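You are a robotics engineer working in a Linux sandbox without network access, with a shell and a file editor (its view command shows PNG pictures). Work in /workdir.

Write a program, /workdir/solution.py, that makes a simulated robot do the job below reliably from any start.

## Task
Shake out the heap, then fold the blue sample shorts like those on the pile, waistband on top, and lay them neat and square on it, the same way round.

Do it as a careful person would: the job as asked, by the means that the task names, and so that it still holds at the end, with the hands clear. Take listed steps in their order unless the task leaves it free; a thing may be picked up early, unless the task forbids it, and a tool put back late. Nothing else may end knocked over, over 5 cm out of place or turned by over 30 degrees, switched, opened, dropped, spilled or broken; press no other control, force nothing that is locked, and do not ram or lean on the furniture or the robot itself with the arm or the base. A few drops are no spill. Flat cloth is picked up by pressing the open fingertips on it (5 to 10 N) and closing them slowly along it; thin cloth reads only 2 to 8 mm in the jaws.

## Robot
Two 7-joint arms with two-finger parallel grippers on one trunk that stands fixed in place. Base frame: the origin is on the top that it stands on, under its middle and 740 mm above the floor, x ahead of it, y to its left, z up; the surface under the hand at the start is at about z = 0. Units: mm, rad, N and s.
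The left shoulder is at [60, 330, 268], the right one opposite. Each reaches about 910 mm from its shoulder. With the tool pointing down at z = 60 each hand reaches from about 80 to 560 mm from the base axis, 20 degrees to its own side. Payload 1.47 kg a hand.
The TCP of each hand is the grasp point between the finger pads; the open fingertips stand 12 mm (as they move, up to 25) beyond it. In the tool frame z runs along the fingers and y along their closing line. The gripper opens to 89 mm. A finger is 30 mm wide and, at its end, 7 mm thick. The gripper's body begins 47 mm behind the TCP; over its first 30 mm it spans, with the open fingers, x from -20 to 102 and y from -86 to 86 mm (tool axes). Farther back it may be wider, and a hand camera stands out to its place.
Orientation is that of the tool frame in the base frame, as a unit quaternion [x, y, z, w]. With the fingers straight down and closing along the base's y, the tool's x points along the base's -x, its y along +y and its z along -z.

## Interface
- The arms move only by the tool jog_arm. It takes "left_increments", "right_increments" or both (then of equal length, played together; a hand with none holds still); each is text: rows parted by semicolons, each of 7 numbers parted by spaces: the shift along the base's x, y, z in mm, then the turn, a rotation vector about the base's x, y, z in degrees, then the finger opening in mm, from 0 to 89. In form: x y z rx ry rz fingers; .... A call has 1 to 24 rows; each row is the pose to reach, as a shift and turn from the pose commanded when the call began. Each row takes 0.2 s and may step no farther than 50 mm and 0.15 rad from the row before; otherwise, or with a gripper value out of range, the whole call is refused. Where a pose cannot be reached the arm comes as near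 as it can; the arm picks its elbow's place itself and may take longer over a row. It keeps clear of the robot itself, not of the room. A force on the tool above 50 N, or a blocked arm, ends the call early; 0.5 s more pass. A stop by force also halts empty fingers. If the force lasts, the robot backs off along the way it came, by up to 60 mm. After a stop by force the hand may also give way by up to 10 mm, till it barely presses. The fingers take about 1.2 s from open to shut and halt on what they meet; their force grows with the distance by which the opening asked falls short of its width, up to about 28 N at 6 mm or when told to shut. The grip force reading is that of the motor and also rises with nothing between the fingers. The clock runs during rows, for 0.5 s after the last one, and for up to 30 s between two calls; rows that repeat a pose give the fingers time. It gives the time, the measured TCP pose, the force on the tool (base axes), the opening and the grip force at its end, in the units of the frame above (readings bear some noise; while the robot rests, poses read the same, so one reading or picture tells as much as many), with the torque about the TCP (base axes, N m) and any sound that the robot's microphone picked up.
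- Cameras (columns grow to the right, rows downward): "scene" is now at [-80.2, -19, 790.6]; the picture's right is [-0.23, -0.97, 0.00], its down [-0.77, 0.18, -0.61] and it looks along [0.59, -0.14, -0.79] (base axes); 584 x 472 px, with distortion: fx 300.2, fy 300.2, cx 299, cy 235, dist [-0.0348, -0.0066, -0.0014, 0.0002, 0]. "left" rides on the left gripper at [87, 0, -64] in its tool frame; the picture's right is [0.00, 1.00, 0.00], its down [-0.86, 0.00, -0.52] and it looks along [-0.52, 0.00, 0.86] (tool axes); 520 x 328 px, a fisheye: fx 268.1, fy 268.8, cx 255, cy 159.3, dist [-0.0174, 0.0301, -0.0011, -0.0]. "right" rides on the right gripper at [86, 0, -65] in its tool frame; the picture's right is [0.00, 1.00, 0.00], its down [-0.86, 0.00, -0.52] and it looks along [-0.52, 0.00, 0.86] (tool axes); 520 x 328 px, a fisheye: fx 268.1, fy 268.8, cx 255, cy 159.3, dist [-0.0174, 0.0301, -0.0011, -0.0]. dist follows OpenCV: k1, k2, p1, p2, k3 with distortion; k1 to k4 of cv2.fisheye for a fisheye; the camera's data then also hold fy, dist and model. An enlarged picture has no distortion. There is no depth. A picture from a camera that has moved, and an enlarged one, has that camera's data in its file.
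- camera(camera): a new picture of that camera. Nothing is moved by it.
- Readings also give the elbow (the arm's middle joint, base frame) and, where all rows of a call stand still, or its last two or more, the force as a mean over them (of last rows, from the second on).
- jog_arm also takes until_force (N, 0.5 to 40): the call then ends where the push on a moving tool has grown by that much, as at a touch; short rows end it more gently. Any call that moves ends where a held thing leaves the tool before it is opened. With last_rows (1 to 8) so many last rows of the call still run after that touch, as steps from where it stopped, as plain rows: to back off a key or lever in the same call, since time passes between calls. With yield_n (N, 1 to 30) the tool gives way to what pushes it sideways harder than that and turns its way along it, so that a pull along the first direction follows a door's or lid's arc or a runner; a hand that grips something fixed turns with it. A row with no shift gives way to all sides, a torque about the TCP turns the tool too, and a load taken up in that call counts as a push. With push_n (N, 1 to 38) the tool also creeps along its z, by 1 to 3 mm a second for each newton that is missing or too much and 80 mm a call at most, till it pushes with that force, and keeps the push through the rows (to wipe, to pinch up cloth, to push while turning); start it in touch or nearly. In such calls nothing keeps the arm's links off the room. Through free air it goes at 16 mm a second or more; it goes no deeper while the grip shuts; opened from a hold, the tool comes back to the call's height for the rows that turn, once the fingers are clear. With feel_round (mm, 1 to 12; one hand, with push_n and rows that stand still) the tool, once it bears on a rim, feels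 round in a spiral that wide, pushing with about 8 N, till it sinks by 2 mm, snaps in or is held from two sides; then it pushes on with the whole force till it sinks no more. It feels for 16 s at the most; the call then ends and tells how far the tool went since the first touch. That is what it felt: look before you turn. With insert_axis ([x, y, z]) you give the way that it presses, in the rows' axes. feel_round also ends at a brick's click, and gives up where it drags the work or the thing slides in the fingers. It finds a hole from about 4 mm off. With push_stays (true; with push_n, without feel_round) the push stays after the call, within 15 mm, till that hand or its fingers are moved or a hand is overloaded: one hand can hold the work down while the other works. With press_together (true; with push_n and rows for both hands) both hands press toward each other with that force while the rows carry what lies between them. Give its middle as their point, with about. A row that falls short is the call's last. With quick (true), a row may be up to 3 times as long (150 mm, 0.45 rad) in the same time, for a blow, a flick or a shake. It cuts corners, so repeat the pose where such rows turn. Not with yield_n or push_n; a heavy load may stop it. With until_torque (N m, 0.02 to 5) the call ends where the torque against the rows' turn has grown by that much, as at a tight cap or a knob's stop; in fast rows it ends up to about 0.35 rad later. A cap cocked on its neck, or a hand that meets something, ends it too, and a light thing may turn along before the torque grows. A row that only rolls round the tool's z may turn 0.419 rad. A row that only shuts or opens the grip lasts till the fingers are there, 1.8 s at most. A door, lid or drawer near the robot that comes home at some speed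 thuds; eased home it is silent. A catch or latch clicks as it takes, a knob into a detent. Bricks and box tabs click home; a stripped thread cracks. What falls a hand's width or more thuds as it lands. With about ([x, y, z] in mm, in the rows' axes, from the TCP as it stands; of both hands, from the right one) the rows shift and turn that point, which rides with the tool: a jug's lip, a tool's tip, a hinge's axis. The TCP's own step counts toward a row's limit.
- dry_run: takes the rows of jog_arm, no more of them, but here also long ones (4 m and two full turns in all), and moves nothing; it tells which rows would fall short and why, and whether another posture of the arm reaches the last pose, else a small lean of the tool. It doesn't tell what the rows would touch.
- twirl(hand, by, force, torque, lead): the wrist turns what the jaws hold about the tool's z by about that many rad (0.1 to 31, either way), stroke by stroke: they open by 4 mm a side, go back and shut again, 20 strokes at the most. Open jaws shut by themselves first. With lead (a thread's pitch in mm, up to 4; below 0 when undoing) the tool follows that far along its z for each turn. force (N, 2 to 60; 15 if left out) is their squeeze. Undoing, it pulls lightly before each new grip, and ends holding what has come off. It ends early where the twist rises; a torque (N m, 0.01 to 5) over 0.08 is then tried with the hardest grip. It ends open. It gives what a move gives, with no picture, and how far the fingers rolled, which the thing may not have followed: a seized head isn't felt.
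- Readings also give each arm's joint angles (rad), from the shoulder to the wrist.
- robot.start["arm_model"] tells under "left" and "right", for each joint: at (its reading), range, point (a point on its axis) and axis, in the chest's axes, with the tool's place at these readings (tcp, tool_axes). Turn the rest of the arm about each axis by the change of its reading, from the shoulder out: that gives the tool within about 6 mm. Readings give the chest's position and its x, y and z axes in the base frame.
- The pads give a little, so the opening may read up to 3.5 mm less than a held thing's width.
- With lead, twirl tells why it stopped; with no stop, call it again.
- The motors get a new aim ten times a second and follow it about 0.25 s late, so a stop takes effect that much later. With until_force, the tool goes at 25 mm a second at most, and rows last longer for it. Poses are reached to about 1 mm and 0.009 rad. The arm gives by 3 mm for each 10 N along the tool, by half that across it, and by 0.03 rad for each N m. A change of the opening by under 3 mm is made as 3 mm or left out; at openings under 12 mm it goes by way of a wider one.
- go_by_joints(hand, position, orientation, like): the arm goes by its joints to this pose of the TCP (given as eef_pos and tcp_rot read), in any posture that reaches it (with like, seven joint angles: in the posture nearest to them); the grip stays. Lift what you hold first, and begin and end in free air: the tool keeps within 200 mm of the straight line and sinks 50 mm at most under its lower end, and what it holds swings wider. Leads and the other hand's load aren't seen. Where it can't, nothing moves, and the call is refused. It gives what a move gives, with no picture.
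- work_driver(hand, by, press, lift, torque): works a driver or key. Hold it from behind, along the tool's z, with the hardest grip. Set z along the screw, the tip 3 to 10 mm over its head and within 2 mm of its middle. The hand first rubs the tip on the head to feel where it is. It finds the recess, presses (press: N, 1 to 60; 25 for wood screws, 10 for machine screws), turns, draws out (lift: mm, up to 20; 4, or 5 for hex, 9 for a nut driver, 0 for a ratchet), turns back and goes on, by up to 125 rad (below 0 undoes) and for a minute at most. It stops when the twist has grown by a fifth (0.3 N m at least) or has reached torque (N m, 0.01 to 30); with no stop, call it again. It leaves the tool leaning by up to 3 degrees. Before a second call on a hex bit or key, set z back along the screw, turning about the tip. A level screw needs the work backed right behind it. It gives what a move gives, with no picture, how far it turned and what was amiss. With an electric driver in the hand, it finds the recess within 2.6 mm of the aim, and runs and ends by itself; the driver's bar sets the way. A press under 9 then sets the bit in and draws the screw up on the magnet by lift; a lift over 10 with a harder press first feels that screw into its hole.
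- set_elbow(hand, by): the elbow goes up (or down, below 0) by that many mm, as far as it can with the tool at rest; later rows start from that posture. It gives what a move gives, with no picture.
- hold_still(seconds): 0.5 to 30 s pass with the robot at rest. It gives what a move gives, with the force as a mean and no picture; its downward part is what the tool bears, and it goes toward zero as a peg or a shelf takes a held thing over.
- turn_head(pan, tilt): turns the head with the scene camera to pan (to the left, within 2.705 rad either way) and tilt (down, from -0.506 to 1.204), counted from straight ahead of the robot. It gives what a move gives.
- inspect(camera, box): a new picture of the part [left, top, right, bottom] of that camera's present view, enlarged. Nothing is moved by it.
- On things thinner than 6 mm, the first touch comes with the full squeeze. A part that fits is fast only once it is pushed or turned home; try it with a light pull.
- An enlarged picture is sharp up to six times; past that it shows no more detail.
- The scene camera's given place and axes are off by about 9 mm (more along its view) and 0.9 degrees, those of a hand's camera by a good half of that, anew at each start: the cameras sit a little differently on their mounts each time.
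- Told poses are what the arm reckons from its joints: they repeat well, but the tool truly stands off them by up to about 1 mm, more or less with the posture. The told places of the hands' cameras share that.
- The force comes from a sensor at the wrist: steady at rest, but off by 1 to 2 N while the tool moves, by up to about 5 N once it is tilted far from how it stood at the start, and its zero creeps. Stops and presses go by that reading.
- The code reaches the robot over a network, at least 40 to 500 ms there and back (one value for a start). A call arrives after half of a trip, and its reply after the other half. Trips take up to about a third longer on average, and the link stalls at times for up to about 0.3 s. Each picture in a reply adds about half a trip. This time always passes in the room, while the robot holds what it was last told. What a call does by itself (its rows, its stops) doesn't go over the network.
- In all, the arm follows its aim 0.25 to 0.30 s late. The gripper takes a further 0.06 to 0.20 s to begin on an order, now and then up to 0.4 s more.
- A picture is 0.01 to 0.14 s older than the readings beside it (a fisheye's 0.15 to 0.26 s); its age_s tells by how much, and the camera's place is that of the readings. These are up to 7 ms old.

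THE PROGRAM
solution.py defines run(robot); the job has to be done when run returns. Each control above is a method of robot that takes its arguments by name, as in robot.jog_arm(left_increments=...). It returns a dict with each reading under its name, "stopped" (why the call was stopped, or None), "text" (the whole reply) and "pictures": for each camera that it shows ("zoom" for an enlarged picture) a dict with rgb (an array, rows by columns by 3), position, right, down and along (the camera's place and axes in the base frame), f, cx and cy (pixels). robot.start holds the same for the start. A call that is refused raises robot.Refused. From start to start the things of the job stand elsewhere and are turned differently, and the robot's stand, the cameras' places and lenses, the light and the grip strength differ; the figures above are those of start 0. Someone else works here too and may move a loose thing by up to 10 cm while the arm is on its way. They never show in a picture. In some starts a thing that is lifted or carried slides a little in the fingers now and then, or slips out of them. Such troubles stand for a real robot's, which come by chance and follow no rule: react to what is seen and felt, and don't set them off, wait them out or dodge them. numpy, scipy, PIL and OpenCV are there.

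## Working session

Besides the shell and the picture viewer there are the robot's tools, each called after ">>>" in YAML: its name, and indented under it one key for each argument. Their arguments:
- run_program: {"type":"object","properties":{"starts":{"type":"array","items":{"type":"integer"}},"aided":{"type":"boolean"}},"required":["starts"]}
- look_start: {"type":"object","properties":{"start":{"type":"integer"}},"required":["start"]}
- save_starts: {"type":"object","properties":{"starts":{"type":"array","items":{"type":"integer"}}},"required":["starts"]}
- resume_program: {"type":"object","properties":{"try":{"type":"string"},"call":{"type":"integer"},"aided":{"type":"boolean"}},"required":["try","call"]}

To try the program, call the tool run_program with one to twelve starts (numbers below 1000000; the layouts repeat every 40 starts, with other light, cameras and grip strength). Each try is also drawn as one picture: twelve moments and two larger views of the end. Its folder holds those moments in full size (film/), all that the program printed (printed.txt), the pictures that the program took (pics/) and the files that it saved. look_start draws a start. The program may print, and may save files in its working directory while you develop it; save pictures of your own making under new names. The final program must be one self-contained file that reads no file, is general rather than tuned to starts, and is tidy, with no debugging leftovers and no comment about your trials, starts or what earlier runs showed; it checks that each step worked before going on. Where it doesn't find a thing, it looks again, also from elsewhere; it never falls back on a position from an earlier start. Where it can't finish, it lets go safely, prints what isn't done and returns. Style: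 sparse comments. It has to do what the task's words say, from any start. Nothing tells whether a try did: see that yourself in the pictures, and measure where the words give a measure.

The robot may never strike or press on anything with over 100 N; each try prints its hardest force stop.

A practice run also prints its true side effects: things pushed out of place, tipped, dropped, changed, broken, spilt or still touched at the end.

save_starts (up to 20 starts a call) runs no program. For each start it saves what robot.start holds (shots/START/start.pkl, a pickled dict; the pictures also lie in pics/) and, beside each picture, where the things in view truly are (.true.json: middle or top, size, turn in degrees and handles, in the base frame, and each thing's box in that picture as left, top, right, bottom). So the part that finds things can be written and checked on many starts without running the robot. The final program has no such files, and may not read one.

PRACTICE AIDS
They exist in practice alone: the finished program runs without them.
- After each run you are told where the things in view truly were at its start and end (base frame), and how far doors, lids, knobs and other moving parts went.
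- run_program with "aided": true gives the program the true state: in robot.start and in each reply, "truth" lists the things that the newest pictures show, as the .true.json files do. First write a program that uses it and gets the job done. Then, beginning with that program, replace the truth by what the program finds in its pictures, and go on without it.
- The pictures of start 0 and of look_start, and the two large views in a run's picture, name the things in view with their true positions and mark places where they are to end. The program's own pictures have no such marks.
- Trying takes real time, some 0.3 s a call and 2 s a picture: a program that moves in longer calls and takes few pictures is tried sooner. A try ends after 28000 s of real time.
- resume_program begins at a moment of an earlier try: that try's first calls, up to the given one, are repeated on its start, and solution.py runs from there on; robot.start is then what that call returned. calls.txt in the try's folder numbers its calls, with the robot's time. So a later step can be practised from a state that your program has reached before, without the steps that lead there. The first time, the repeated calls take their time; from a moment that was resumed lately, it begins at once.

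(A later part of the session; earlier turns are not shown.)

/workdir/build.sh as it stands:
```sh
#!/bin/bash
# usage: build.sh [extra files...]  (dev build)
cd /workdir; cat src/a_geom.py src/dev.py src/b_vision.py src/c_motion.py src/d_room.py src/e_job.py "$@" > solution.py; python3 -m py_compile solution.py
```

```bash
cd /workdir && cat src/c_motion.py src/d_room.py
```

```text
# ---------------------------------------------------------------- moving

UPPER_ARM, FOREARM, TOOL, WRIST_OFFSET = 297.7, 351.2, 247., 76.
WRIST_RANGE = (215., 615.)
WALL_CLEARANCE = 142.
EXTRA_LEANS = np.arange(-60, 61, 1.5)
PARKED = {'left': np.array([450., 420., 380.]), 'right': np.array([640., -440., 380.])}
OPEN = 89
MAX_TWIST = 160


def tool_rotation(face, lean):
    """Fingers down with the hand camera toward face, then tipped by the level vector lean (degrees)."""
    upright = Rot.from_matrix(np.column_stack([way(face), way(face - 90), -UP]))
    return Rot.from_rotvec(np.cross(lean, UP), degrees=True) * upright


def easy_face(hand, p, ridge):
    """Of the two faces that pinch up a ridge with this heading, the one that twists the wrist less."""
    return bearing(hand, p) + wrap(ridge - bearing(hand, p), 180)


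def line_faces(holds):
    """Faces for the first of these two-handed holds, along the hands' line, that suit all of them."""
    lines = np.array([heading(hold['left'] - hold['right']) for hold in holds])

    def twist(hand, flip):
        angles = np.unwrap(lines + flip - [bearing(hand, hold[hand]) for hold in holds], period=360)
        return np.abs(angles - angles[0] + wrap(angles[0])).max()

    flips = [(0, 0), (180, 180), (0, 180)] + [(180, 0)] * (gap(*holds[0].values()) > 260)
    best = min(flips, key=lambda pair: max(map(twist, HANDS, pair)))
    log('twists', [round(twist(h, f)) for h, f in zip(HANDS, best)])  # DEV
    return {hand: lines[0] + flip for hand, flip in zip(HANDS, best)}


def level(x, span, z):
    return {hand: (x, side * span / 2, z) for hand, side in SIDES}


def arm_shape(hand, p, leans):
    """The wrist as seen from the shoulder and the place of the raised elbow, for each lean."""
    tilt = np.radians(np.linalg.norm(leans, axis=-1, keepdims=True))
    pointing = np.sin(tilt) * unit(leans) - np.cos(tilt) * UP
    flange = p - TOOL * pointing - SHOULDER[hand]
    wrist = flange - WRIST_OFFSET * unit(np.cross(pointing, np.cross(UP, flange)))
    length = np.linalg.norm(wrist, axis=-1, keepdims=True)
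    bend = np.clip((UPPER_ARM ** 2 + length ** 2 - FOREARM ** 2) / (2 * UPPER_ARM * length), -1, 1)
    rise = np.arcsin(wrist[..., 2:] / length) + np.arccos(bend)
    elbow = np.cos(rise) * unit(wrist * [1, 1, 0]) + np.sin(rise) * UP
    return wrist, SHOULDER[hand] + UPPER_ARM * elbow


class Arms:
    """Both hands, moved through waypoints (position, face, lean, opening); None keeps a value."""

    def __init__(self, robot):
        self.robot, self.last, self.table = robot, robot.start, None
        self.opening = {hand: OPEN for hand in HANDS}

    def position(self, hand):
        return np.array(self.last[hand + '_eef_pos'], float)

    def rotation(self, hand):
        return Rot.from_quat(self.last[hand + '_tcp_rot'])

    def force(self, hand):
        return np.array(self.last[hand + '_contact_force'], float)

    def width(self, hand):
        return self.last[hand + '_width']

    def stance(self, hand):
        x, _, z = self.rotation(hand).as_matrix().T
        lean = unit(at(z, 0)) * np.degrees(np.arccos(np.clip(-z[2], -1, 1)))
        return heading(Rot.from_rotvec(np.cross(UP, lean), degrees=True).apply(x)), lean

    def leans(self, hand, p, lean=0., along=None):
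        """Leans round the wished one, and by how many mm each overstretches the arm or nears the wall."""
        p = np.asarray(p, float)[..., None, :]
        out = unit((p - SHOULDER[hand]) * [1, 1, 0])
        leans = lean + EXTRA_LEANS[:, None] * (out if along is None else way(along))
        wrist, elbow = arm_shape(hand, p, leans)
        length = np.linalg.norm(wrist, axis=-1)
        excess = (np.abs(length - np.clip(length, *WRIST_RANGE)) + np.maximum(0, 130 - (wrist * out).sum(-1))
                  + np.maximum(0, WALL_CLEARANCE - self.clearance(elbow)) / 2)
        return leans, excess + np.maximum(0, np.linalg.norm(leans, axis=-1) - 55) * 10

    def clearance(self, elbow):
        return self.table.wall - self.table.local(elbow)[..., 1] if self.table else np.inf

    def fit_lean(self, hand, p, lean=0., along=None):
        leans, excess = self.leans(hand, p, lean, along)
        return leans[np.argmin(excess + 0.2 * np.abs(EXTRA_LEANS))]

    def strain(self, hand, p):
        """The lean in degrees that places need, with a surcharge next to the robot's own parts."""
        parts = ((SHOULDER[hand], 190 - p[..., 2] / 15), (SHOULDER[OTHER[hand]], 280), (np.zeros(3), 190))
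        near = sum(np.maximum(0, room - np.linalg.norm((p - part)[..., :2], axis=-1)) for part, room in parts)
        near += np.maximum(0, 160 - p[..., 0])
        return near + np.min(6 * self.leans(hand, p)[1] + np.abs(EXTRA_LEANS), axis=-1)

    def jog(self, paths, **options):
        """Plays rows (position, rotation, opening); False if the arms did not get through them."""
        for first in range(0, len(next(iter(paths.values()))), 24):
            rows = {}
            for hand, path in paths.items():
                origin, back = self.position(hand), self.rotation(hand).inv()
                part = path[first:first + 24]
                rows[hand + '_increments'] = ';'.join(
                    ' '.join(f'{v:.2f}' for v in (*(p - origin), *(q * back).as_rotvec(degrees=True), w))
                    for p, q, w in part)
                self.opening[hand] = part[-1][2]
            self.last = self.robot.jog_arm(**rows, **options)
            log_jog(self, {h: path[first:first + 24][-1] for h, path in paths.items()})  # DEV
            if self.last['stopped'] or 'out of reach' in self.last['text']:
                return False
        return True

    def move(self, routes, step=45, hold=0, **options):
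        """Moves the hands together, each through its list of waypoints, by step mm a row."""
        quick = step > 48
        now = {h: (self.position(h), *self.stance(h), self.opening[h]) for h in routes}
        paths = {h: [(now[h][0], self.rotation(h), now[h][3])] for h in routes}
        least = {h: min(WALL_CLEARANCE - 24, self.clearance(arm_shape(h, now[h][0], now[h][2])[1]) - 5) for h in routes}
        for leg in zip(*routes.values()):
            goal = {}
            for h, waypoint in zip(routes, leg):
                p, face, lean, w = (old if new is None else new for old, new in zip(now[h], waypoint))
                out = bearing(h, now[h][0])
                now[h] = (now[h][0], out + wrap(now[h][1] - out), *now[h][2:])
                out += wrap(bearing(h, p) - out)
                goal[h] = (np.array(p, float), out + wrap(face - out), self.fit_lean(h, p, lean), w)
            count = 1 + int(max(max(np.linalg.norm(goal[h][0] - now[h][0]) / step, abs(goal[h][1] - now[h][1]) / 44)
                                for h in routes) - 0.01)
            for t in np.arange(1, count + 1) / count:
                steps = {}
                for h in routes:
                    p, face, lean = (a + (b - a) * t for a, b in zip(now[h][:3], goal[h][:3]))
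                    lean = self.fit_lean(h, p, lean)
                    if self.clearance(arm_shape(h, p, lean)[1]) < least[h]:
                        raise Retry('an elbow would come too near the wall')
                    turned = tool_rotation(face, lean)
                    steps[h] = p - paths[h][-1][0], (turned * paths[h][-1][1].inv()).as_rotvec()
                parts = 1 + int(max(np.linalg.norm(turn) for _, turn in steps.values()) / (0.4 if quick else 0.135))
                for h, (shift, turn) in steps.items():
                    p, q, _ = paths[h][-1]
                    paths[h] += [(p + shift * u, Rot.from_rotvec(turn * u) * q, goal[h][3])
                                 for u in np.arange(1, parts + 1) / parts]
            now = goal
        if quick:
            options['quick'] = True
        return self.jog({h: path[1:] + path[-1:] * hold for h, path in paths.items()}, **options)

    def set_opening(self, hands, opening):
        self.jog({h: [(self.position(h), self.rotation(h), opening)] for h in hands})

    def unwind(self, hand, p):
        """Goes by the joints to an upright pose with the elbow on top and the wrist mid-range."""
        out = bearing(hand, p)
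        swing = np.radians(out) * (1 if hand == 'right' else -1)
        self.last = self.robot.go_by_joints(
            hand=hand, position=[float(v) for v in p], like=[swing, 0, 0, 1.7, 0, 1.2, 0],
            orientation=[float(v) for v in tool_rotation(out, np.zeros(3)).as_quat()])

    def park(self, hands=HANDS):
        self.move({h: [(at(self.position(h), max(190, self.position(h)[2])), None, None, None),
                       (PARKED[h], bearing(h, PARKED[h]), 0, OPEN)] for h in hands}, step=120, hold=1)
        for hand in hands:
            if abs(self.last[hand + '_joint angles'][2]) > 0.7 and self.position(hand)[2] > 150:
                self.unwind(hand, PARKED[hand])

    def span(self):
        return gap(self.position('left'), self.position('right'))

    def across(self, place, stations, leans=None, **options):
        """Carries with both hands through stations {hand: (x, y, z)}, the grips turning with their line."""
        line = heading(self.position('left') - self.position('right'))
        routes = {hand: [] for hand in HANDS}
        for station, lean in zip(stations, leans or [0] * len(stations)):
            points = {hand: place.point(*station[hand]) for hand in HANDS}
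            turn = wrap(heading(points['left'] - points['right']) - line)
            for hand, p in points.items():
                before, after = bearing(hand, self.position(hand)), bearing(hand, p)
                twist = wrap(self.stance(hand)[0] - before) + turn - wrap(after - before)
                routes[hand].append((p, after + np.clip(twist, -MAX_TWIST, MAX_TWIST), lean, 0))
        return self.carry(routes, **options)

    def come_down(self, spots):
        """Brings each hand's fingertips just over its spot (position, face, opening)."""
        routes = {}
        for hand, (p, face, opening) in spots.items():
            lean = self.fit_lean(hand, p + 30 * UP, along=face)
            routes[hand] = [(p + z * UP, face, lean, opening) for z in (150, 70, 30 if opening else 38)]
        if not (self.move({hand: route[:2] for hand, route in routes.items()}, step=100, hold=1)
                and self.move({hand: route[2:] for hand, route in routes.items()}, step=20)):
            raise Missed('a hand did not get to the cloth')

    def press(self, openings):
        self.jog({h: [(self.position(h), self.rotation(h), w) for w in rows] for h, rows in openings.items()}, push_n=7)

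    def pinch(self, spots):
        """Presses the open fingertips on the cloth and closes them slowly along it."""
        self.come_down(spots)
        widest = max(self.opening[hand] for hand in spots)
        widths = np.array([widest] * 3 + list(np.arange(widest, 15, -7)) + [0] * 3)
        self.press({hand: np.minimum(widths, self.opening[hand]) for hand in spots})
        loose = [hand for hand in spots if self.last[hand + '_grip_force'] < 15 and self.holds(hand)]
        if loose:
            self.press({hand: [self.width(hand) + 7, 0, 0] for hand in loose})
        if not all(map(self.holds, spots)):
            raise Missed('a pinch came up empty')

    def slide(self, hand, p, face, shift):
        """Presses the shut fingers on the cloth and draws it over the table."""
        self.come_down({hand: (p, face, 0)})
        steps = [0] * 4 + list(np.linspace(0, 1, 2 + int(np.linalg.norm(shift) / 12))) + [1]
        self.jog({hand: [(self.position(hand) + t * shift, self.rotation(hand), 0) for t in steps]}, push_n=5)
        self.park([hand])

    def holds(self, hand):
        return self.opening[hand] == 0 and self.width(hand) > 0.6

    def check_hold(self, hands):
        if not all(map(self.holds, hands)):
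            raise Retry('the cloth slipped out of the fingers')

    def carry(self, routes, **options):
        done = self.move(routes, **options)
        self.check_hold(routes)
        if not done and 'until_force' not in options:
            raise Retry('the hands did not get where they should')

    def lift(self, z, step=45):
        self.carry({hand: [(at(self.position(hand), z), None, None, 0)] for hand in HANDS}, step=step)

    def middle(self):
        """The frame under the two hands, with its y toward the left one."""
        left, right = map(self.position, HANDS)
        return Frame((left + right) / 2, heading(left - right) - 90)

    def shake(self, swing=45):
        across = swing * self.middle().x
        swings = [(-1, -80), (1, 0), (-1, -80), (1, 0), (0, -80)] + [(0, 0)] * 8
        self.jog({h: [(self.position(h) + x * across + z * UP, self.rotation(h), 0) for x, z in swings]
                  for h in HANDS}, quick=True)
        self.check_hold(HANDS)

    def widen(self, extra, **options):
        shift = extra / 2 * self.middle().y
        self.carry({h: [(self.position(h) + side * shift, None, None, 0)] for h, side in SIDES}, step=10, **options)

    def stretch(self, span):
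        """Draws the hands apart to the span, or till the cloth is taut."""
        self.widen(span - self.span(), until_force=5)
        if self.last['stopped']:
            self.widen(-7)

    def let_go(self, hands):
        self.set_opening(hands, 50)
        self.park(hands)


# ---------------------------------------------------------------- choosing places

PILE_TOP = 38.
BOARD = np.array([(-140, -130), (140, -130), (140, 130), (-140, 130)], float)


def crowding(left, right):
    """A cost for how near the two forearms come, seen from above, with the hands at these places."""
    arms = [p[..., None, :] + np.array([0, 70, 140, 210])[:, None] * unit(SHOULDER[hand][:2] - p)[..., None, :]
            for hand, p in zip(HANDS, (left, right))]
    least = np.linalg.norm(arms[0][..., None, :] - arms[1][..., None, :, :], axis=-1).min((-1, -2))
    return np.maximum(0, 175 - least) ** 2 / 30 + np.maximum(0, 130 - least) ** 2


def scatter(corners):
    """Points spread evenly over a polygon."""
    return MAP_XY[::18, ::18][polygon_mask(corners)[::18, ::18]]


class Room:
    """Where on the table there is space, and how hard each hand has to lean to get there."""
    STEP = 40

    def __init__(self, arms, bare, pile):
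        self.arms, self.efforts = arms, {}
        xy = arms.table.local(MAP_XY)
        top = (xy > 0).all(-1) & (xy[..., 1] < arms.table.wall)
        self.top = depth_map(top)
        self.bare = depth_map(top & bare & ~polygon_mask(pile.world(BOARD)))
        self.pile = depth_map(polygon_mask(pile.world(FOLDED)))
        self.even = np.maximum(self.bare, self.pile - 10)
        self.ground = PILE_TOP * np.clip(1 + self.pile / 45, 0, 1)

    def effort(self, hand, z, points):
        z = 50 * round(z / 50)
        if (hand, z) not in self.efforts:
            stride = int(self.STEP / CELL)
            grid = MAP_XY[::stride, ::stride]
            self.efforts[hand, z] = self.arms.strain(hand, np.dstack([grid, np.full(grid.shape[:2], z)]))
        return lookup(self.efforts[hand, z], points, self.STEP)

    def on_ground(self, xy, z=0.):
        return at(xy, lookup(self.ground, at(xy, 0)) + z)

    def pinch_cost(self, hand, points, margin=30):
        return (np.maximum(0, margin - lookup(self.even, points)) ** 2 / 15 + 15 * (lookup(self.pile, points) > 0)
                + self.effort(hand, 0, points) ** 2 / 15)

    def pair_cost(self, left, right, margin=30):
        return self.pinch_cost('left', left, margin) + self.pinch_cost('right', right, margin) + crowding(left, right)

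    def cost(self, origins, yaw, cloth=(), pair=(), grips=(), holds=(), under=()):
        def spots(xy):
            return origins + Frame((0, 0), yaw).world(xy[:2])[:2]

        total = np.zeros(origins.shape[:-1])
        if len(cloth):
            points = np.array([spots(xy) for xy in cloth])
            total += (60 * np.clip(0.5 - lookup(self.top, points) / 50, 0, 1).mean(0)) ** 2
            total += 60 * (lookup(self.bare, points) < 0).mean(0)
        for xy in under:
            total += np.maximum(0, 200 - lookup(self.bare, spots(xy))) / 5
        if len(pair):
            a, b = map(spots, pair)
            total += np.minimum(self.pair_cost(a, b, 55), self.pair_cost(b, a, 55))
        if len(grips):
            total += self.pair_cost(*map(spots, grips), 45)
        for station in holds:
            if len(station) == 2:
                total += crowding(*(spots(station[hand]) for hand in HANDS))
            for hand, (*xy, z) in station.items():
                effort = self.effort(hand, z, spots(xy))
                total += effort ** 2 / 100 + np.maximum(0, effort - 40) ** 2 / 3
        return total

    def arrange(self, options):
        """Picks among (tag, yaw, surcharge, needs) the cheapest, and its frame.

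        needs lists, in that frame: points of lying cloth; two points to be pinched next, by either hand (pair)
        or by left and right (grips); stations {hand: (x, y, z)} on the way; and points where cloth might drop."""
        origins = np.stack(np.mgrid[130:800:15, -500:130:15], -1).astype(float)
        best = (np.inf,)
        for tag, yaw, surcharge, needs in options:
            total = self.cost(origins, yaw, **needs) + surcharge
            if total.min() < best[0]:
                best = total.min(), tag, Frame(origins.reshape(-1, 2)[np.argmin(total)], yaw)
        log('arrange', round(best[0]), str(best[1])[:3], best[2].origin, best[2].yaw)  # DEV
        return best[1:]
```

```bash
cd /workdir && cat src/e_job.py
```

```text
# ---------------------------------------------------------------- the job

INSET = 16          # how far inside an edge the fingers close
LOW = 33            # height of the hands when they put cloth down
FOLD = 222          # from the waistband to the crosswise fold
MAX_STEPS = 40


class Job:
    """Each step looks at the lying shorts, does one thing and returns the next step with the frame it left them in."""

    def __init__(self, robot):
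        self.robot, self.arms = robot, Arms(robot)
        self.pile = self.last_hold = self.planned_hold = None
        self.missed, self.waist_holds, self.shut_holds = [], 0, 0

    def get_ready(self):
        arms = self.arms
        arms.unwind('left', (450, 300, 300))
        start, rotation = arms.position('right'), arms.rotation('right')
        clear = np.array([600., -400., 330.])
        arms.jog({'right': [(start + (clear - start) * t, rotation, OPEN) for t in (1 / 3, 2 / 3, 1, 1)]}, quick=True)
        arms.unwind('right', clear)
        self.eye = Eye(self.robot)
        for spots in (((560, 20, 190), (560, -330, 190)), ((430, 250, 170), (430, -150, 220)), PARKED.values()):
            arms.move({h: [(p, bearing(h, p), 0, OPEN)] for h, p in zip(HANDS, spots)}, step=120, hold=2)
            for hand in HANDS:
                self.eye.sight_fingers(arms.position(hand), arms.rotation(hand), arms.width(hand))
        self.eye.calibrate()
        log('fix', np.degrees(self.eye.fix[:3]) * 10, self.eye.fix[3:], len(self.eye.sightings))  # DEV

    def search(self, look, thing):
        """What a look finds; failing that, it looks again with the head turned."""
        found = look()
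        for gaze in (*GAZES[1:], GAZES[0]):
            if found:
                break
            self.eye.turn(*gaze)
            found = look()
        if not found:
            raise Stuck(f'{thing} could not be found')
        return found

    def survey(self):
        """Finds the table and the pile, or sees that the pile still lies where it did."""
        cam = self.eye.whole()
        blue, green, red = colours(cam, self.eye.tint)
        bare = largest(from_above(cam, green | blue, 0))
        table = self.arms.table = self.arms.table or Table(bare)
        pile = from_above(cam, red, 34) & (table.local(MAP_XY) > 0).all(-1)
        pile = cv2.morphologyEx(pile.astype(np.uint8), cv2.MORPH_OPEN, disc(4)) > 0
        if self.pile:
            moved = (pile & (self.room.pile < -18)) | (from_above(cam, green, 34) & (self.room.pile > 18))
            if moved.sum() * CELL ** 2 < 1200:
                return self.pile
            frames = [Frame(self.pile.point(x, y), self.pile.yaw + turn)
                      for x, y in np.mgrid[-120:121:15, -120:121:15].reshape(2, -1).T for turn in range(-32, 33, 8)]
        elif pile.any():
            frames = frames_over(largest(pile), FOLDED, range(0, 360, 4))
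        else:
            return None
        frame, misfit = fit_outline(pile, FOLDED, frames, hidden=from_above(cam, blue, 34))
        log('table', table.origin, table.yaw, table.wall, 'pile', frame.origin, frame.yaw, misfit)  # DEV
        if misfit > 8:
            return self.pile
        self.pile, self.room = frame, Room(self.arms, bare, frame)
        self.cam0 = cam; save_job(self)  # DEV
        return frame

    def lying(self):
        near = (self.room.top > -40) & (MAP_XY[..., 0] > 30) & (np.abs(MAP_XY[..., 1] + 60) < 500)
        return self.search(lambda: self.eye.shape(np.dstack([MAP_XY, self.room.ground + 7]), near), 'the shorts')

    def hanging(self):
        """The hanging cloth, mapped with x for the depth under the hands and y along their line."""
        place, depth, y = self.arms.middle(), MAP_XY[..., :1], MAP_XY[..., 1:]
        surface = place.origin + y * place.y + (self.arms.position('left')[2] - depth) * UP
        shape = self.eye.shape(surface, ((depth > 0) & (depth < 560) & (np.abs(y) < 340))[..., 0])
        if not shape:
            raise Retry('the shorts do not hang in view')
        return shape

    def take_up(self, shape):
        """Pinches the most promising pair of places on the outline."""
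        far = np.maximum(0, -(shape.inward * unit(shape.edge - self.eye.told['position'][:2])).sum(1))
        bulk = np.clip((0.55 - shape.share) / 0.25, 0, 1)
        misses = sum(np.linalg.norm(shape.edge - p, axis=1) < 60 for p in self.missed)
        spots = shape.edge + (INSET + 6 * far + bulk * (8 + 22 * far) + 12 * misses)[:, None] * shape.inward
        pairs, cost = shape.pairs(self.least_waist(), self.last_hold, self.planned_hold)
        cost += self.room.pair_cost(*spots[pairs.T]) + 25 * (misses + 0 * far)[pairs].sum(1)
        pair = pairs[np.argmin(cost)]
        log('take', 'share %.2f' % shape.share, 'cost', round(cost.min()))  # DEV
        snap_shape(shape, 'lie', spots[pair])  # DEV
        try:
            self.arms.pinch({h: (self.room.on_ground(spots[i]), easy_face(h, spots[i], heading(shape.inward[i])), 44)
                             for h, i in zip(HANDS, pair)})
        except Missed:
            self.missed += [shape.edge[i] for h, i in zip(HANDS, pair) if not self.arms.holds(h)]
            raise
        self.missed = []
        self.waist_holds = self.waist_holds + 1 if set(pair) == set(shape.waistband() or ()) else 0
        self.shut_holds = self.shut_holds + 1 if shape.share < 0.58 else 0

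    def least_waist(self):
        """The length of waistband worth taking; it grows while such holds come to nothing."""
        return (170, 245, 270, np.inf)[min(self.waist_holds, 3)]

    def shake_out(self):
        """Lifts the cloth over the table, draws it taut and shakes it."""
        arms = self.arms
        span = min(arms.span(), 560)
        needs = dict(under=[(0, 0)], holds=[level(45, span + 100, 520), level(-45, span + 100, 440)])
        _, place = self.room.arrange([(None, yaw, (yaw / 15) ** 2, needs) for yaw in range(-40, 41, 10)])
        arms.lift(160, step=80)
        arms.across(place, [level(0, span, 520)], step=80, hold=1)
        arms.stretch(560)
        arms.shake()

    def hangs_by_waist(self, shape):
        span = self.arms.span()
        depth, y = shape.waist.T
        banded = len(np.unique(y[(depth < 45) & (np.abs(y) < span / 2)] // 20)) >= 6
        legs = [lookup(shape.mask, [(320, side * y) for y in range(50, 130, 10)]).mean() for side in (1, -1)]
        return 240 < span < 320 and min(legs) > 0.4 and (banded or self.waist_holds or shape.share > 0.9)

    def lay(self, shape):
        """Draws the hanging cloth onto the table so that the next hold comes to lie within reach."""
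        arms = self.arms
        span, length = arms.span(), min(shape.cells[:, 0].max(), 490)
        pairs, cost = shape.pairs(self.least_waist(), np.array([[0, span / 2], [0, -span / 2]]))
        pair = pairs[np.argmin(cost)]
        pair = shape.edge[pair] + INSET * shape.inward[pair]
        snap_shape(shape, 'hang', pair, arms)  # DEV
        cloth = shape.cells[::len(shape.cells) // 60]
        options = []
        for sign in (1, -1):
            stations = [level(-sign * min(length + 30, 420), span, length + 30), level(0, span, LOW)]
            halfway = level(-sign * length / 2, span, length / 2 + LOW)
            needs = dict(cloth=cloth * [-sign, 1], pair=pair * [-sign, 1], holds=[*stations, halfway])
            options += [((*stations, needs['pair']), yaw, (yaw / 15) ** 2, needs) for yaw in range(-60, 61, 10)]
        (start, end, pair), place = self.room.arrange(options)
        arms.across(place, [start], step=70, hold=2)
        arms.across(place, [self.grounded(place, end)], step=45)
        self.last_hold, self.planned_hold = np.array([arms.position(h)[:2] for h in HANDS]), place.world(pair)[:, :2]
        arms.let_go(HANDS)

    def grounded(self, place, station):
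        return {h: (x, y, self.room.on_ground(place.point(x, y), z)[2]) for h, (x, y, z) in station.items()}

    def spread(self):
        """Draws the shorts, hanging by the ends of the waistband, out flat; returns their frame."""
        arms = self.arms
        stations = [level(x, arms.span(), z) for x, z in ((460, 440), (260, 240), (50, LOW + 10), (12, LOW))]
        needs = dict(cloth=scatter(WHOLE), pair=[(15, 0), (375, 0)], holds=stations)
        _, frame = self.room.arrange([(None, yaw, (yaw / 15) ** 2, needs) for yaw in range(-60, 61, 5)])
        arms.across(frame, stations[:1], step=70, hold=6)
        arms.across(frame, [stations[1], *(self.grounded(frame, s) for s in stations[2:])], step=25)
        arms.let_go(HANDS)
        return frame

    def open_out(self, shape, _):
        self.take_up(shape)
        self.last_hold = self.planned_hold = None
        self.shake_out()
        if self.shut_holds > 3:
            self.shut_holds = 0
            raise Retry('the layers do not come apart')
        shape = self.hanging()
        if self.hangs_by_waist(shape):
            snap_shape(shape, 'waist', [], self.arms)  # DEV
            return self.halve, self.spread()
        self.lay(shape)
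        return self.open_out, None

    def close_legs(self, frame, hems):
        """Slides the inner hem corner of one leg up to that of the other; returns the y of their joint."""
        corners = frame.local(hems)
        mover = np.argmax(np.linalg.norm(corners - [corners[:, 0].max(), 0], axis=1))
        side = (1, -1)[mover]
        x, y = corners[1 - mover]
        joint = y if abs(y) < 35 else 0
        spot = frame.world(corners[mover] + [-25, side * 25])
        hand = min(HANDS, key=lambda h: self.room.pinch_cost(h, spot[:2]))
        shift = frame.point(max(x, corners[mover, 0]), joint + side * 8) - at(hems[mover], 0)
        self.arms.slide(hand, self.room.on_ground(spot), easy_face(hand, spot, frame.yaw), shift)
        return joint + side * 4

    def middle_line(self, shape, frame):
        """The frame of the open shorts, on the centre seam, and the inner corners of their hems."""
        ends = shape.waistband()
        if ends and 240 < gap(*shape.edge[ends]) < 330:
            left, right = shape.edge[ends]
        else:
            left, right = (shape.corner(frame.point(0, y), 55) for y in (145, -145))
        frame = Frame((left + right) / 2, heading(left - right) - 90)
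        frame = shape.stitches.centre_seam(frame) or frame
        return Frame(frame.point(shape.crossing(frame, 0), 0), frame.yaw)

    def halve(self, shape, frame):
        """Lifts the open shorts by their middle line, so that the halves hang together, and lays them down."""
        joint = 0
        for slides in range(4):
            frame = self.middle_line(shape, frame)
            hems = shape.inner_hems(frame, joint)
            x, y = frame.local(hems).T
            snap_shape(shape, 'open', hems, lines=[frame.world(WHOLE)])  # DEV
            log('hems', x, y)  # DEV
            if shape.share < 0.72 or x.min() < 300 or x.max() < 330 or np.abs(y).max() > 130:
                raise Retry('the shorts do not lie flat')
            if gap(*hems) < 26:
                break
            if slides == 3:
                raise Retry('the legs do not stay together')
            joint = self.close_legs(frame, hems)
            shape = self.lying()
        top = frame.local(shape.waist)
        top = top[(np.abs(top) < [45, 30]).all(1), 0]
        waist = frame.point(INSET + max(0, np.median(top) if len(top) > 9 else 0), 0)
        return self.stack, self.hang_halves(waist, frame.point(x.min() - 26, y.mean()))

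    def hang_halves(self, waist, legs):
        arms, hold = self.arms, Frame((20, 10), 8)

        def stations(hands, span):
            return [{h: hold.point(x, y, z) for h, x in zip(hands, (0, span))}
                    for y, z in ((280, 260), (45, LOW + 5), (0, LOW))]

        options = []
        for hands, side in ((HANDS, -1), (HANDS[::-1], 1)):
            pinch = self.room.pair_cost(*(waist[:2], legs[:2])[::-side])
            needs = dict(cloth=scatter(HALF), grips=[(FOLD, 195), (FOLD, 22)], holds=stations(hands, 335))
            options += [(hands, side * yaw, pinch, needs) for yaw in range(0, 121, 10)]
        hands, frame = self.room.arrange(options)
        spots = {h: self.room.on_ground(p) for h, p in zip(hands, (waist, legs))}
        faces = line_faces([spots] + [{h: frame.point(*s[h]) for h in HANDS} for s in stations(hands, 335)])
        arms.pinch({h: (spots[h], faces[h], opening) for h, opening in zip(hands, (44, 65))})
        arms.lift(200)
        start = stations(hands, arms.span())[0]
        arms.across(frame, [{h: at(p, 380) for h, p in start.items()}])
        arms.stretch(380)
        arms.shake()
        start, *way_down = stations(hands, arms.span())
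        arms.across(frame, [start], hold=5)
        arms.across(frame, [self.grounded(frame, s) for s in way_down], step=25)
        arms.let_go(HANDS)
        return frame

    def stack(self, shape, frame):
        """Lifts the halved shorts by the crosswise fold and draws them onto the pile, waistband on top."""
        arms, pile = self.arms, self.pile
        frame, misfit = fit_outline(shape.mask, HALF, frames_over(shape.mask, HALF, frame.yaw + np.arange(-30, 31, 5)))
        astray = -lookup(depth_map(polygon_mask(frame.world(HALF))), shape.edge).min()
        fold = FOLD + np.median([shape.crossing(frame, y) for y in range(20, 121, 20)])
        x, y = frame.local(shape.cells).T
        inner, outer = np.percentile(y[np.abs(x - fold) < 15], [0.5, 99.5])
        spots = {'left': self.room.on_ground(frame.point(fold, outer - 26)),
                 'right': self.room.on_ground(frame.point(fold, inner + 20))}
        log('half misfit %.1f astray %d fold %d width %d %d' % (misfit, astray, fold, inner, outer))  # DEV
        snap_shape(shape, 'half', spots.values(), lines=[frame.world(HALF)])  # DEV
        if misfit > 10 or astray > 35:
            raise Retry('the halves do not lie on each other')
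        span = gap(*spots.values())

        def station(y, z):
            return {'left': (span - 106, y, z), 'right': (-106, y, z)}

        stations = [station(85, 270), station(-10, 170), station(-105, 80)]
        leans = [40 * pile.y, 30 * pile.y, 15 * pile.y]
        faces = line_faces([spots] + [{h: pile.point(*s[h]) for h in HANDS} for s in stations])
        arms.pinch({h: (spots[h], faces[h], 58) for h in HANDS})
        arms.lift(320, step=40)
        arms.across(pile, [station(-60, 340)], step=40, hold=3)
        arms.across(pile, [station(85, 310), stations[0]], leans[:1] * 2, step=30, hold=5)
        arms.across(pile, stations[1:], leans[1:], step=20)
        arms.let_go(HANDS)
        return self.inspect, pile

    def inspect(self, shape, _):
        snap_shape(shape, 'end', [], lines=[self.pile.world(FOLDED)])  # DEV
        photo(self, 'end', self.pile.world(FOLDED, 40), 25)  # DEV
        xy = self.pile.local(shape.cells)
        log('end box', xy.min(0), xy.max(0))  # DEV
        return None, None

    def put_down(self):
        """Gets whatever still hangs from a hand safely onto the table, and clears the hands."""
        arms = self.arms
        holding = [h for h in HANDS if arms.holds(h)]
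        if all(arms.position(h)[2] < 110 and lookup(self.room.top, arms.position(h)) > 0 for h in holding):
            return arms.let_go(HANDS)
        hand = max(holding, key=arms.width)
        arms.let_go([OTHER[hand]])
        stations = [{hand: (x, 0, z)} for x, z in ((300, 480), (150, 260), (0, 50))]
        needs = dict(cloth=scatter(HALF) - [0, 110], pair=[(20, 0), (360, 0)], holds=stations, under=[(250, 0)])
        _, frame = self.room.arrange([(None, yaw, 0, needs) for yaw in range(-180, 180, 15)])
        for station in stations:
            p = self.room.on_ground(frame.point(*station[hand]), station[hand][2])
            arms.move({hand: [(p, bearing(hand, p), 0, 0)]})
        arms.let_go([hand])

    def work(self):
        self.get_ready()
        step, frame, misses = self.open_out, None, 0
        for _ in range(MAX_STEPS):
            self.search(self.survey, 'the pile')
            log('STEP', step.__name__, 'after call', _CALLS[0], 't', self.arms.last['clock'])  # DEV
            if self.arms.last['clock'] > _LIMIT[0] and step == self.open_out: return  # DEV
            try:
                step, frame = step(self.lying(), frame)
                misses = 0
            except (Retry, self.robot.Refused) as trouble:
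                print(f'Trying again: {trouble}.')
                log('RETRY', trouble)  # DEV
                self.put_down()
                misses += 1
                if not isinstance(trouble, Missed) or misses > 2:
                    step = self.open_out
            if step is None:
                return
        raise Stuck('the shorts did not come to lie neatly')


def run(robot):
    robot = Counted(robot)  # DEV
    job = Job(robot)
    try:
        job.work()
    except (Stuck, Retry, robot.Refused) as trouble:
        print(f'Not done: the shorts are not folded on the pile, as {trouble}.')
    else:
        print('The shorts lie folded on the pile.')
```

```bash
cd /workdir && cat tmp/v.sh tmp/sh.sh tmp/mo.py; nproc; ./build.sh && echo built; ls runs | tail -5
```

```text
#!/bin/bash
# log and montage of the newest run (or the one named)
cd /workdir; r=${1:-$(ls runs | tail -1)}; echo $r; tmp/sh.sh $r 130; cat runs/$r/printed.txt; rm -f tmp/a.jpg; python3 tmp/mo.py ${2:-3} ${3:-560} runs/$r/v*.jpg
#!/bin/bash
# short log of a run folder
grep -v "^   truth" /workdir/runs/$1/log.txt | sed -E 's/ q .* el/ el/; s/ +/ /g; s/\. / /g; s/\.\]/]/g; s/\[ /[/g; s/-0([] ])/0\1/g' | cut -c1-${2:-150}
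import sys, cv2, numpy as np
# usage: mo.py cols height files...
c=int(sys.argv[1]); H=int(sys.argv[2]); ims=[]
for f in sys.argv[3:]:
    im=cv2.imread(f); im=cv2.resize(im,(int(im.shape[1]*H/im.shape[0]),H),interpolation=cv2.INTER_CUBIC if H>im.shape[0] else cv2.INTER_AREA)
    cv2.putText(im,f.split('/')[-1][:-4],(3,16),0,0.55,(0,255,255),1); ims.append(im)
rows=[np.hstack(ims[i:i+c]) for i in range(0,len(ims),c)]
W=max(r.shape[1] for r in rows)
cv2.imwrite('/workdir/tmp/a.jpg',np.vstack([np.pad(r,((0,0),(0,W-r.shape[1]),(0,0))) for r in rows]),[1,90])
2
built
020_start0
021_start0
022_start0
023_start0
024_start0
```

>>> run_program:
  starts: [0,1,2,3,4,8,11,13]
  aided: true

```text
start 0: the program ran to its end; ended at 183 s after 101 calls; force stops 0; side effects: none; picture: runs/025_start0/film.png
truly, at the start (base frame, mm): blue sample shorts middle [486.0, -188.0, 32.0], its own corners (two of the hem, then the upper outer ends) [[429.0, -188.0, 1.0], [538.0, -258.0, 2.0], [548.0, -199.0, 2.0], [459.0, -96.0, 1.0]], the middle of its top edge [565.0, -115.0, 4.0], 23% lying open; folded shorts middle [239.0, 113.0, 30.0], turned 153.0 degrees; folded shorts middle [242.0, 105.0, 14.0], turned 151.0 degrees; sample board middle [241.0, 107.0, 3.0], turned 152.0 degrees; graded nest leaflet middle [541.0, -827.0, 120.0], turned 135.0 degrees
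truly, at the end (base frame, mm): blue sample shorts middle [265.0, 128.0, 50.0], its own corners (two of the hem, then the upper outer ends) [[140.0, 168.0, 46.0], [134.0, 135.0, 42.0], [174.0, 31.0, 41.0], [179.0, 41.0, 75.0]], the middle of its top edge [297.0, -34.0, 65.0], 31% lying open
The shorts lie folded on the pile.

start 1: the program ran to its end; ended at 297 s after 171 calls; force stops 0; side effects: none; picture: runs/025_start1/film.png
truly, at the start (base frame, mm): blue sample shorts middle [524.0, -144.0, 28.0], its own corners (two of the hem, then the upper outer ends) [[550.0, -163.0, 1.0], [476.0, -102.0, 1.0], [492.0, -101.0, 15.0], [528.0, -96.0, 1.0]], the middle of its top edge [455.0, -100.0, 41.0], 24% lying open; folded shorts middle [234.0, 145.0, 30.0], turned 150.0 degrees; folded shorts middle [236.0, 137.0, 14.0], turned 148.0 degrees; sample board middle [236.0, 139.0, 3.0], turned 149.0 degrees; graded nest leaflet middle [578.0, -790.0, 120.0], turned 135.0 degrees
truly, at the end (base frame, mm): blue sample shorts middle [259.0, 155.0, 50.0], its own corners (two of the hem, then the upper outer ends) [[142.0, 171.0, 60.0], [158.0, 199.0, 39.0], [146.0, 79.0, 58.0], [165.0, 64.0, 44.0]], the middle of its top edge [261.0, -2.0, 55.0], 30% lying open
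Trying again: the cloth slipped out of the fingers.
The shorts lie folded on the pile.

start 2: the program ran to its end; ended at 311 s after 161 calls; force stops 0; side effects: none; picture: runs/025_start2/film.png
truly, at the start (base frame, mm): blue sample shorts middle [317.0, -167.0, 28.0], its own corners (two of the hem, then the upper outer ends) [[313.0, -135.0, 1.0], [321.0, -231.0, 1.0], [310.0, -221.0, 15.0], [281.0, -198.0, 1.0]], the middle of its top edge [335.0, -247.0, 41.0], 24% lying open
truly, at the end (base frame, mm): blue sample shorts middle [400.0, 269.0, 50.0], its own corners (two of the hem, then the upper outer ends) [[361.0, 402.0, 52.0], [332.0, 375.0, 49.0], [269.0, 294.0, 41.0], [274.0, 310.0, 53.0]], the middle of its top edge [275.0, 172.0, 69.0], 31% lying open; folded shorts middle [375.0, 301.0, 30.0], turned 92.0 degrees; folded shorts middle [370.0, 295.0, 14.0], turned 90.0 degrees; sample board middle [371.0, 296.0, 3.0], turned 91.0 degrees
The shorts lie folded on the pile.

start 3: the program ran to its end; ended at 167 s after 87 calls; force stops 0; side effects: sample on the floor; picture: runs/025_start3/film.png
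truly, at the start (base frame, mm): blue sample shorts middle [311.0, -177.0, 32.0], its own corners (two of the hem, then the upper outer ends) [[271.0, -136.0, 1.0], [299.0, -263.0, 2.0], [348.0, -228.0, 2.0], [358.0, -92.0, 1.0]], the middle of its top edge [419.0, -180.0, 4.0], 23% lying open; folded shorts middle [306.0, 154.0, 30.0], turned 82.0 degrees; folded shorts middle [299.0, 148.0, 14.0], turned 80.0 degrees; sample board middle [301.0, 149.0, 3.0], turned 81.0 degrees
truly, at the end (base frame, mm): blue sample shorts middle [646.0, 3.0, -726.0], its own corners (two of the hem, then the upper outer ends) [[513.0, -220.0, -738.0], [836.0, -69.0, -738.0], [783.0, 145.0, -738.0], [578.0, 132.0, -738.0]], the middle of its top edge [673.0, 152.0, -734.0], 47% lying open
Not done: the shorts are not folded on the pile, as the shorts could not be found.

start 4: the program ran to its end; ended at 368 s after 191 calls; force stops 0; side effects: none; picture: runs/025_start4/film.png
truly, at the start (base frame, mm): blue sample shorts middle [325.0, -163.0, 32.0], its own corners (two of the hem, then the upper outer ends) [[365.0, -204.0, 1.0], [337.0, -77.0, 2.0], [288.0, -112.0, 2.0], [278.0, -248.0, 1.0]], the middle of its top edge [217.0, -160.0, 4.0], 23% lying open; folded shorts middle [306.0, 280.0, 30.0], turned 74.0 degrees
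truly, at the end (base frame, mm): blue sample shorts middle [428.0, -119.0, 1.0], its own corners (two of the hem, then the upper outer ends) [[584.0, 32.0, -130.0], [236.0, 66.0, 12.0], [347.0, -227.0, 2.0], [541.0, -298.0, 1.0]], the middle of its top edge [437.0, -283.0, 3.0], 67% lying open; folded shorts middle [306.0, 282.0, 30.0], turned 75.0 degrees; folded shorts middle [299.0, 276.0, 14.0], turned 72.0 degrees; sample board middle [301.0, 277.0, 3.0], turned 73.0 degrees
Trying again: the layers do not come apart.
The shorts lie folded on the pile.

start 8: the program ran to its end; ended at 339 s after 194 calls; force stops 0; side effects: none; picture: runs/025_start8/film.png
truly, at the start (base frame, mm): blue sample shorts middle [488.0, -180.0, 28.0], its own corners (two of the hem, then the upper outer ends) [[515.0, -200.0, 1.0], [441.0, -138.0, 1.0], [456.0, -137.0, 15.0], [493.0, -132.0, 1.0]], the middle of its top edge [420.0, -137.0, 41.0], 24% lying open; folded shorts middle [213.0, 167.0, 30.0], turned 135.0 degrees; folded shorts middle [214.0, 158.0, 14.0], turned 133.0 degrees; sample board middle [214.0, 160.0, 3.0], turned 134.0 degrees
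truly, at the end (base frame, mm): blue sample shorts middle [568.0, -96.0, 5.0], its own corners (two of the hem, then the upper outer ends) [[800.0, -229.0, -74.0], [539.0, 140.0, -109.0], [371.0, -83.0, 8.0], [461.0, -249.0, 5.0]], the middle of its top edge [444.0, -137.0, 2.0], 64% lying open
Trying again: the shorts do not lie flat.
The shorts lie folded on the pile.

start 11: the program ran to its end; ended at 334 s after 167 calls; force stops 0; side effects: none; picture: runs/025_start11/film.png
truly, at the start (base frame, mm): blue sample shorts middle [484.0, -177.0, 28.0], its own corners (two of the hem, then the upper outer ends) [[458.0, -157.0, 1.0], [532.0, -219.0, 1.0], [517.0, -219.0, 15.0], [480.0, -225.0, 1.0]], the middle of its top edge [553.0, -220.0, 41.0], 24% lying open; folded shorts middle [214.0, 157.0, 30.0], turned 159.0 degrees; folded shorts middle [217.0, 149.0, 14.0], turned 156.0 degrees; sample board middle [217.0, 151.0, 3.0], turned 158.0 degrees
truly, at the end (base frame, mm): blue sample shorts middle [398.0, 10.0, 17.0], its own corners (two of the hem, then the upper outer ends) [[292.0, 279.0, 9.0], [564.0, -65.0, 1.0], [362.0, -118.0, 1.0], [247.0, -49.0, 19.0]], the middle of its top edge [259.0, -120.0, 1.0], 62% lying open
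The shorts lie folded on the pile.

start 13: the program ran to its end; ended at 226 s after 130 calls; force stops 0; side effects: none; picture: runs/025_start13/film.png
truly, at the start (base frame, mm): blue sample shorts middle [319.0, -173.0, 28.0], its own corners (two of the hem, then the upper outer ends) [[323.0, -205.0, 1.0], [315.0, -109.0, 1.0], [326.0, -119.0, 15.0], [355.0, -142.0, 1.0]], the middle of its top edge [301.0, -93.0, 41.0], 24% lying open; folded shorts middle [325.0, 274.0, 30.0], turned 73.0 degrees; folded shorts middle [318.0, 270.0, 14.0], turned 70.0 degrees; sample board middle [319.0, 271.0, 3.0], turned 71.0 degrees
truly, at the end (base frame, mm): blue sample shorts middle [336.0, 237.0, 49.0], its own corners (two of the hem, then the upper outer ends) [[328.0, 367.0, 46.0], [359.0, 377.0, 44.0], [227.0, 312.0, 69.0], [216.0, 291.0, 46.0]], the middle of its top edge [185.0, 177.0, 50.0], 32% lying open; folded shorts middle [325.0, 274.0, 30.0], turned 73.0 degrees; folded shorts middle [318.0, 270.0, 14.0], turned 70.0 degrees; sample board middle [319.0, 271.0, 3.0], turned 71.0 degrees
The shorts lie folded on the pile.
```

```bash
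cd /workdir; for s in 0 1 2 13; do echo == $s; grep -E "STEP|RETRY|take|hems|half mis|seam|end box|arrange|twists|pile" runs/025_start$s/log.txt | cut -c1-140; done; python3 tmp/mo.py 4 420 $(for s in 0 1 2 13; do ls runs/025_start$s/v*_end.jpg | tail -1; done) $(for s in 0 1 2 13; do ls runs/025_start$s/v*_half.jpg | tail -1; done)
```

```text
== 0
table [ 811. -159.    0.] 135.0 789.1311678041874 pile [237. 113.   0.] 152.00079662607055 1.3759031104653723
STEP open_out after call 15 t 15.6
take share 0.29 cost 94
arrange 4 Non [ 460. -215.    0.] 10.0
arrange 1 ({' [ 340. -125.    0.] 10.0
STEP open_out after call 36 t 59.9
take share 0.56 cost -145
arrange 3 Non [ 460. -215.    0.] 10.0
arrange 28 Non [ 280. -230.    0.] 30.0
STEP halve after call 58 t 106.6
seam 0.05 [-1. 23.]
hems [370. 372.] [ 32. -33.]
seam 0.0436 [-0. 22.]
hems [365. 371.] [19. 14.]
arrange 21 ('r [ 250. -215.    0.] 0.0
twists [69, 59]
STEP stack after call 86 t 155.0
half misfit 4.5 astray 24 fold 223 width 1 223
twists [49, 108]
STEP inspect after call 98 t 182.1
end box [-152. -164.] [120. 102.]
== 1
table [ 842. -118.    0.] 135.0 797.6164491784257 pile [231. 146.   0.] 149.22476848117788 1.8126557714506644
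STEP open_out after call 15 t 16.7
take share 0.28 cost 97
arrange 4 Non [505. -95.   0.] 10.0
arrange 20 ({' [310.  40.   0.] -10.0
STEP open_out after call 35 t 51.3
take share 0.35 cost -16
arrange 4 Non [505. -95.   0.] 10.0
RETRY the cloth slipped out of the fingers
arrange 0 Non [565.  70.   0.] -105.0
STEP open_out after call 52 t 100.7
take share 0.45 cost 49
arrange 3 Non [505. -95.   0.] 10.0
arrange 18 ({' [670. -50.   0.] 30.0
STEP open_out after call 73 t 138.4
take share 0.77 cost -125
arrange 3 Non [505. -95.   0.] 10.0
arrange 15 ({' [ 295. -185.    0.] 30.0
STEP open_out after call 95 t 177.0
take share 0.85 cost -132
arrange 3 Non [505. -95.   0.] 10.0
arrange 29 Non [ 310. -230.    0.] 35.0
STEP halve after call 120 t 218.6
seam 0.0433 [-0. -1.]
hems [367. 372.] [ 59. -46.]
seam 0.0438 [ 0. -7.]
hems [366. 372.] [  5. -50.]
seam 0.0487 [ 0. -4.]
hems [364. 364.] [2. 2.]
arrange 7 ('r [ 280. -185.    0.] 0.0
twists [71, 57]
STEP stack after call 156 t 269.1
half misfit 6.0 astray 24 fold 225 width 2 220
twists [51, 108]
STEP inspect after call 168 t 295.9
end box [-151. -161.] [118. 110.]
== 2
table [ 560. -390.    0.] 90.0 759.9999999999999 pile [372. 298.   0.] 90.67765289336731 2.470631746925578
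STEP open_out after call 15 t 18.0
take share 0.27 cost 89
arrange 0 Non [355. -50.   0.] 0.0
arrange 3 ({' [250.  -5.   0.] -10.0
STEP open_out after call 35 t 56.0
take share 0.54 cost 53
arrange 0 Non [355. -50.   0.] 0.0
arrange 6 ({' [ 220. -185.    0.] 10.0
STEP open_out after call 59 t 107.6
take share 0.59 cost 23
arrange 0 Non [ 355. -155.    0.] 0.0
arrange 32 ({' [580.  70.   0.] -10.0
STEP open_out after call 85 t 157.2
take share 0.66 cost -75
arrange 0 Non [355. -50.   0.] 0.0
arrange 76 Non [145. -50.   0.] 0.0
STEP halve after call 108 t 207.9
seam 0.05 [-0. -0.]
hems [373. 375.] [ 42. -68.]
seam 0.05 [0. 4.]
hems [372. 369.] [ 43. -10.]
seam 0.0476 [0. 4.]
hems [370. 370.] [-5. -5.]
arrange 20 ('l [175.  10.   0.] -60.0
twists [70, 75]
STEP stack after call 145 t 278.8
half misfit 5.1 astray 28 fold 224 width 4 224
twists [86, 39]
STEP inspect after call 158 t 309.7
end box [-130. -178.] [126. 102.]
== 13
table [ 562. -386.    0.] 90.0 762.0 pile [323. 271.   0.] 71.41730620567367 2.28283431958552
STEP open_out after call 15 t 17.4
take share 0.28 cost 94
arrange 0 Non [ 355. -110.    0.] 0.0
arrange 0 ({' [295. -65.   0.] 0.0
STEP open_out after call 33 t 51.4
take share 0.43 cost 16
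arrange 0 Non [ 355. -110.    0.] 0.0
arrange 34 ({' [595.  70.   0.] -10.0
STEP open_out after call 56 t 98.6
take share 0.58 cost -68
arrange 0 Non [ 355. -110.    0.] 0.0
arrange 72 Non [160. -20.   0.] -15.0
STEP halve after call 78 t 138.4
seam 0.0459 [  0. -13.]
hems [387. 373.] [ 67. -45.]
seam 0.05 [  1. -18.]
hems [383. 372.] [  9. -42.]
seam 0.0498 [-0. -8.]
hems [378. 378.] [5. 5.]
arrange 6 ('l [175.  10.   0.] -60.0
twists [56, 75]
STEP stack after call 114 t 195.5
half misfit 6.0 astray 14 fold 225 width 1 228
twists [76, 17]
STEP inspect after call 127 t 224.4
end box [-136. -157.] [156. 106.]
```

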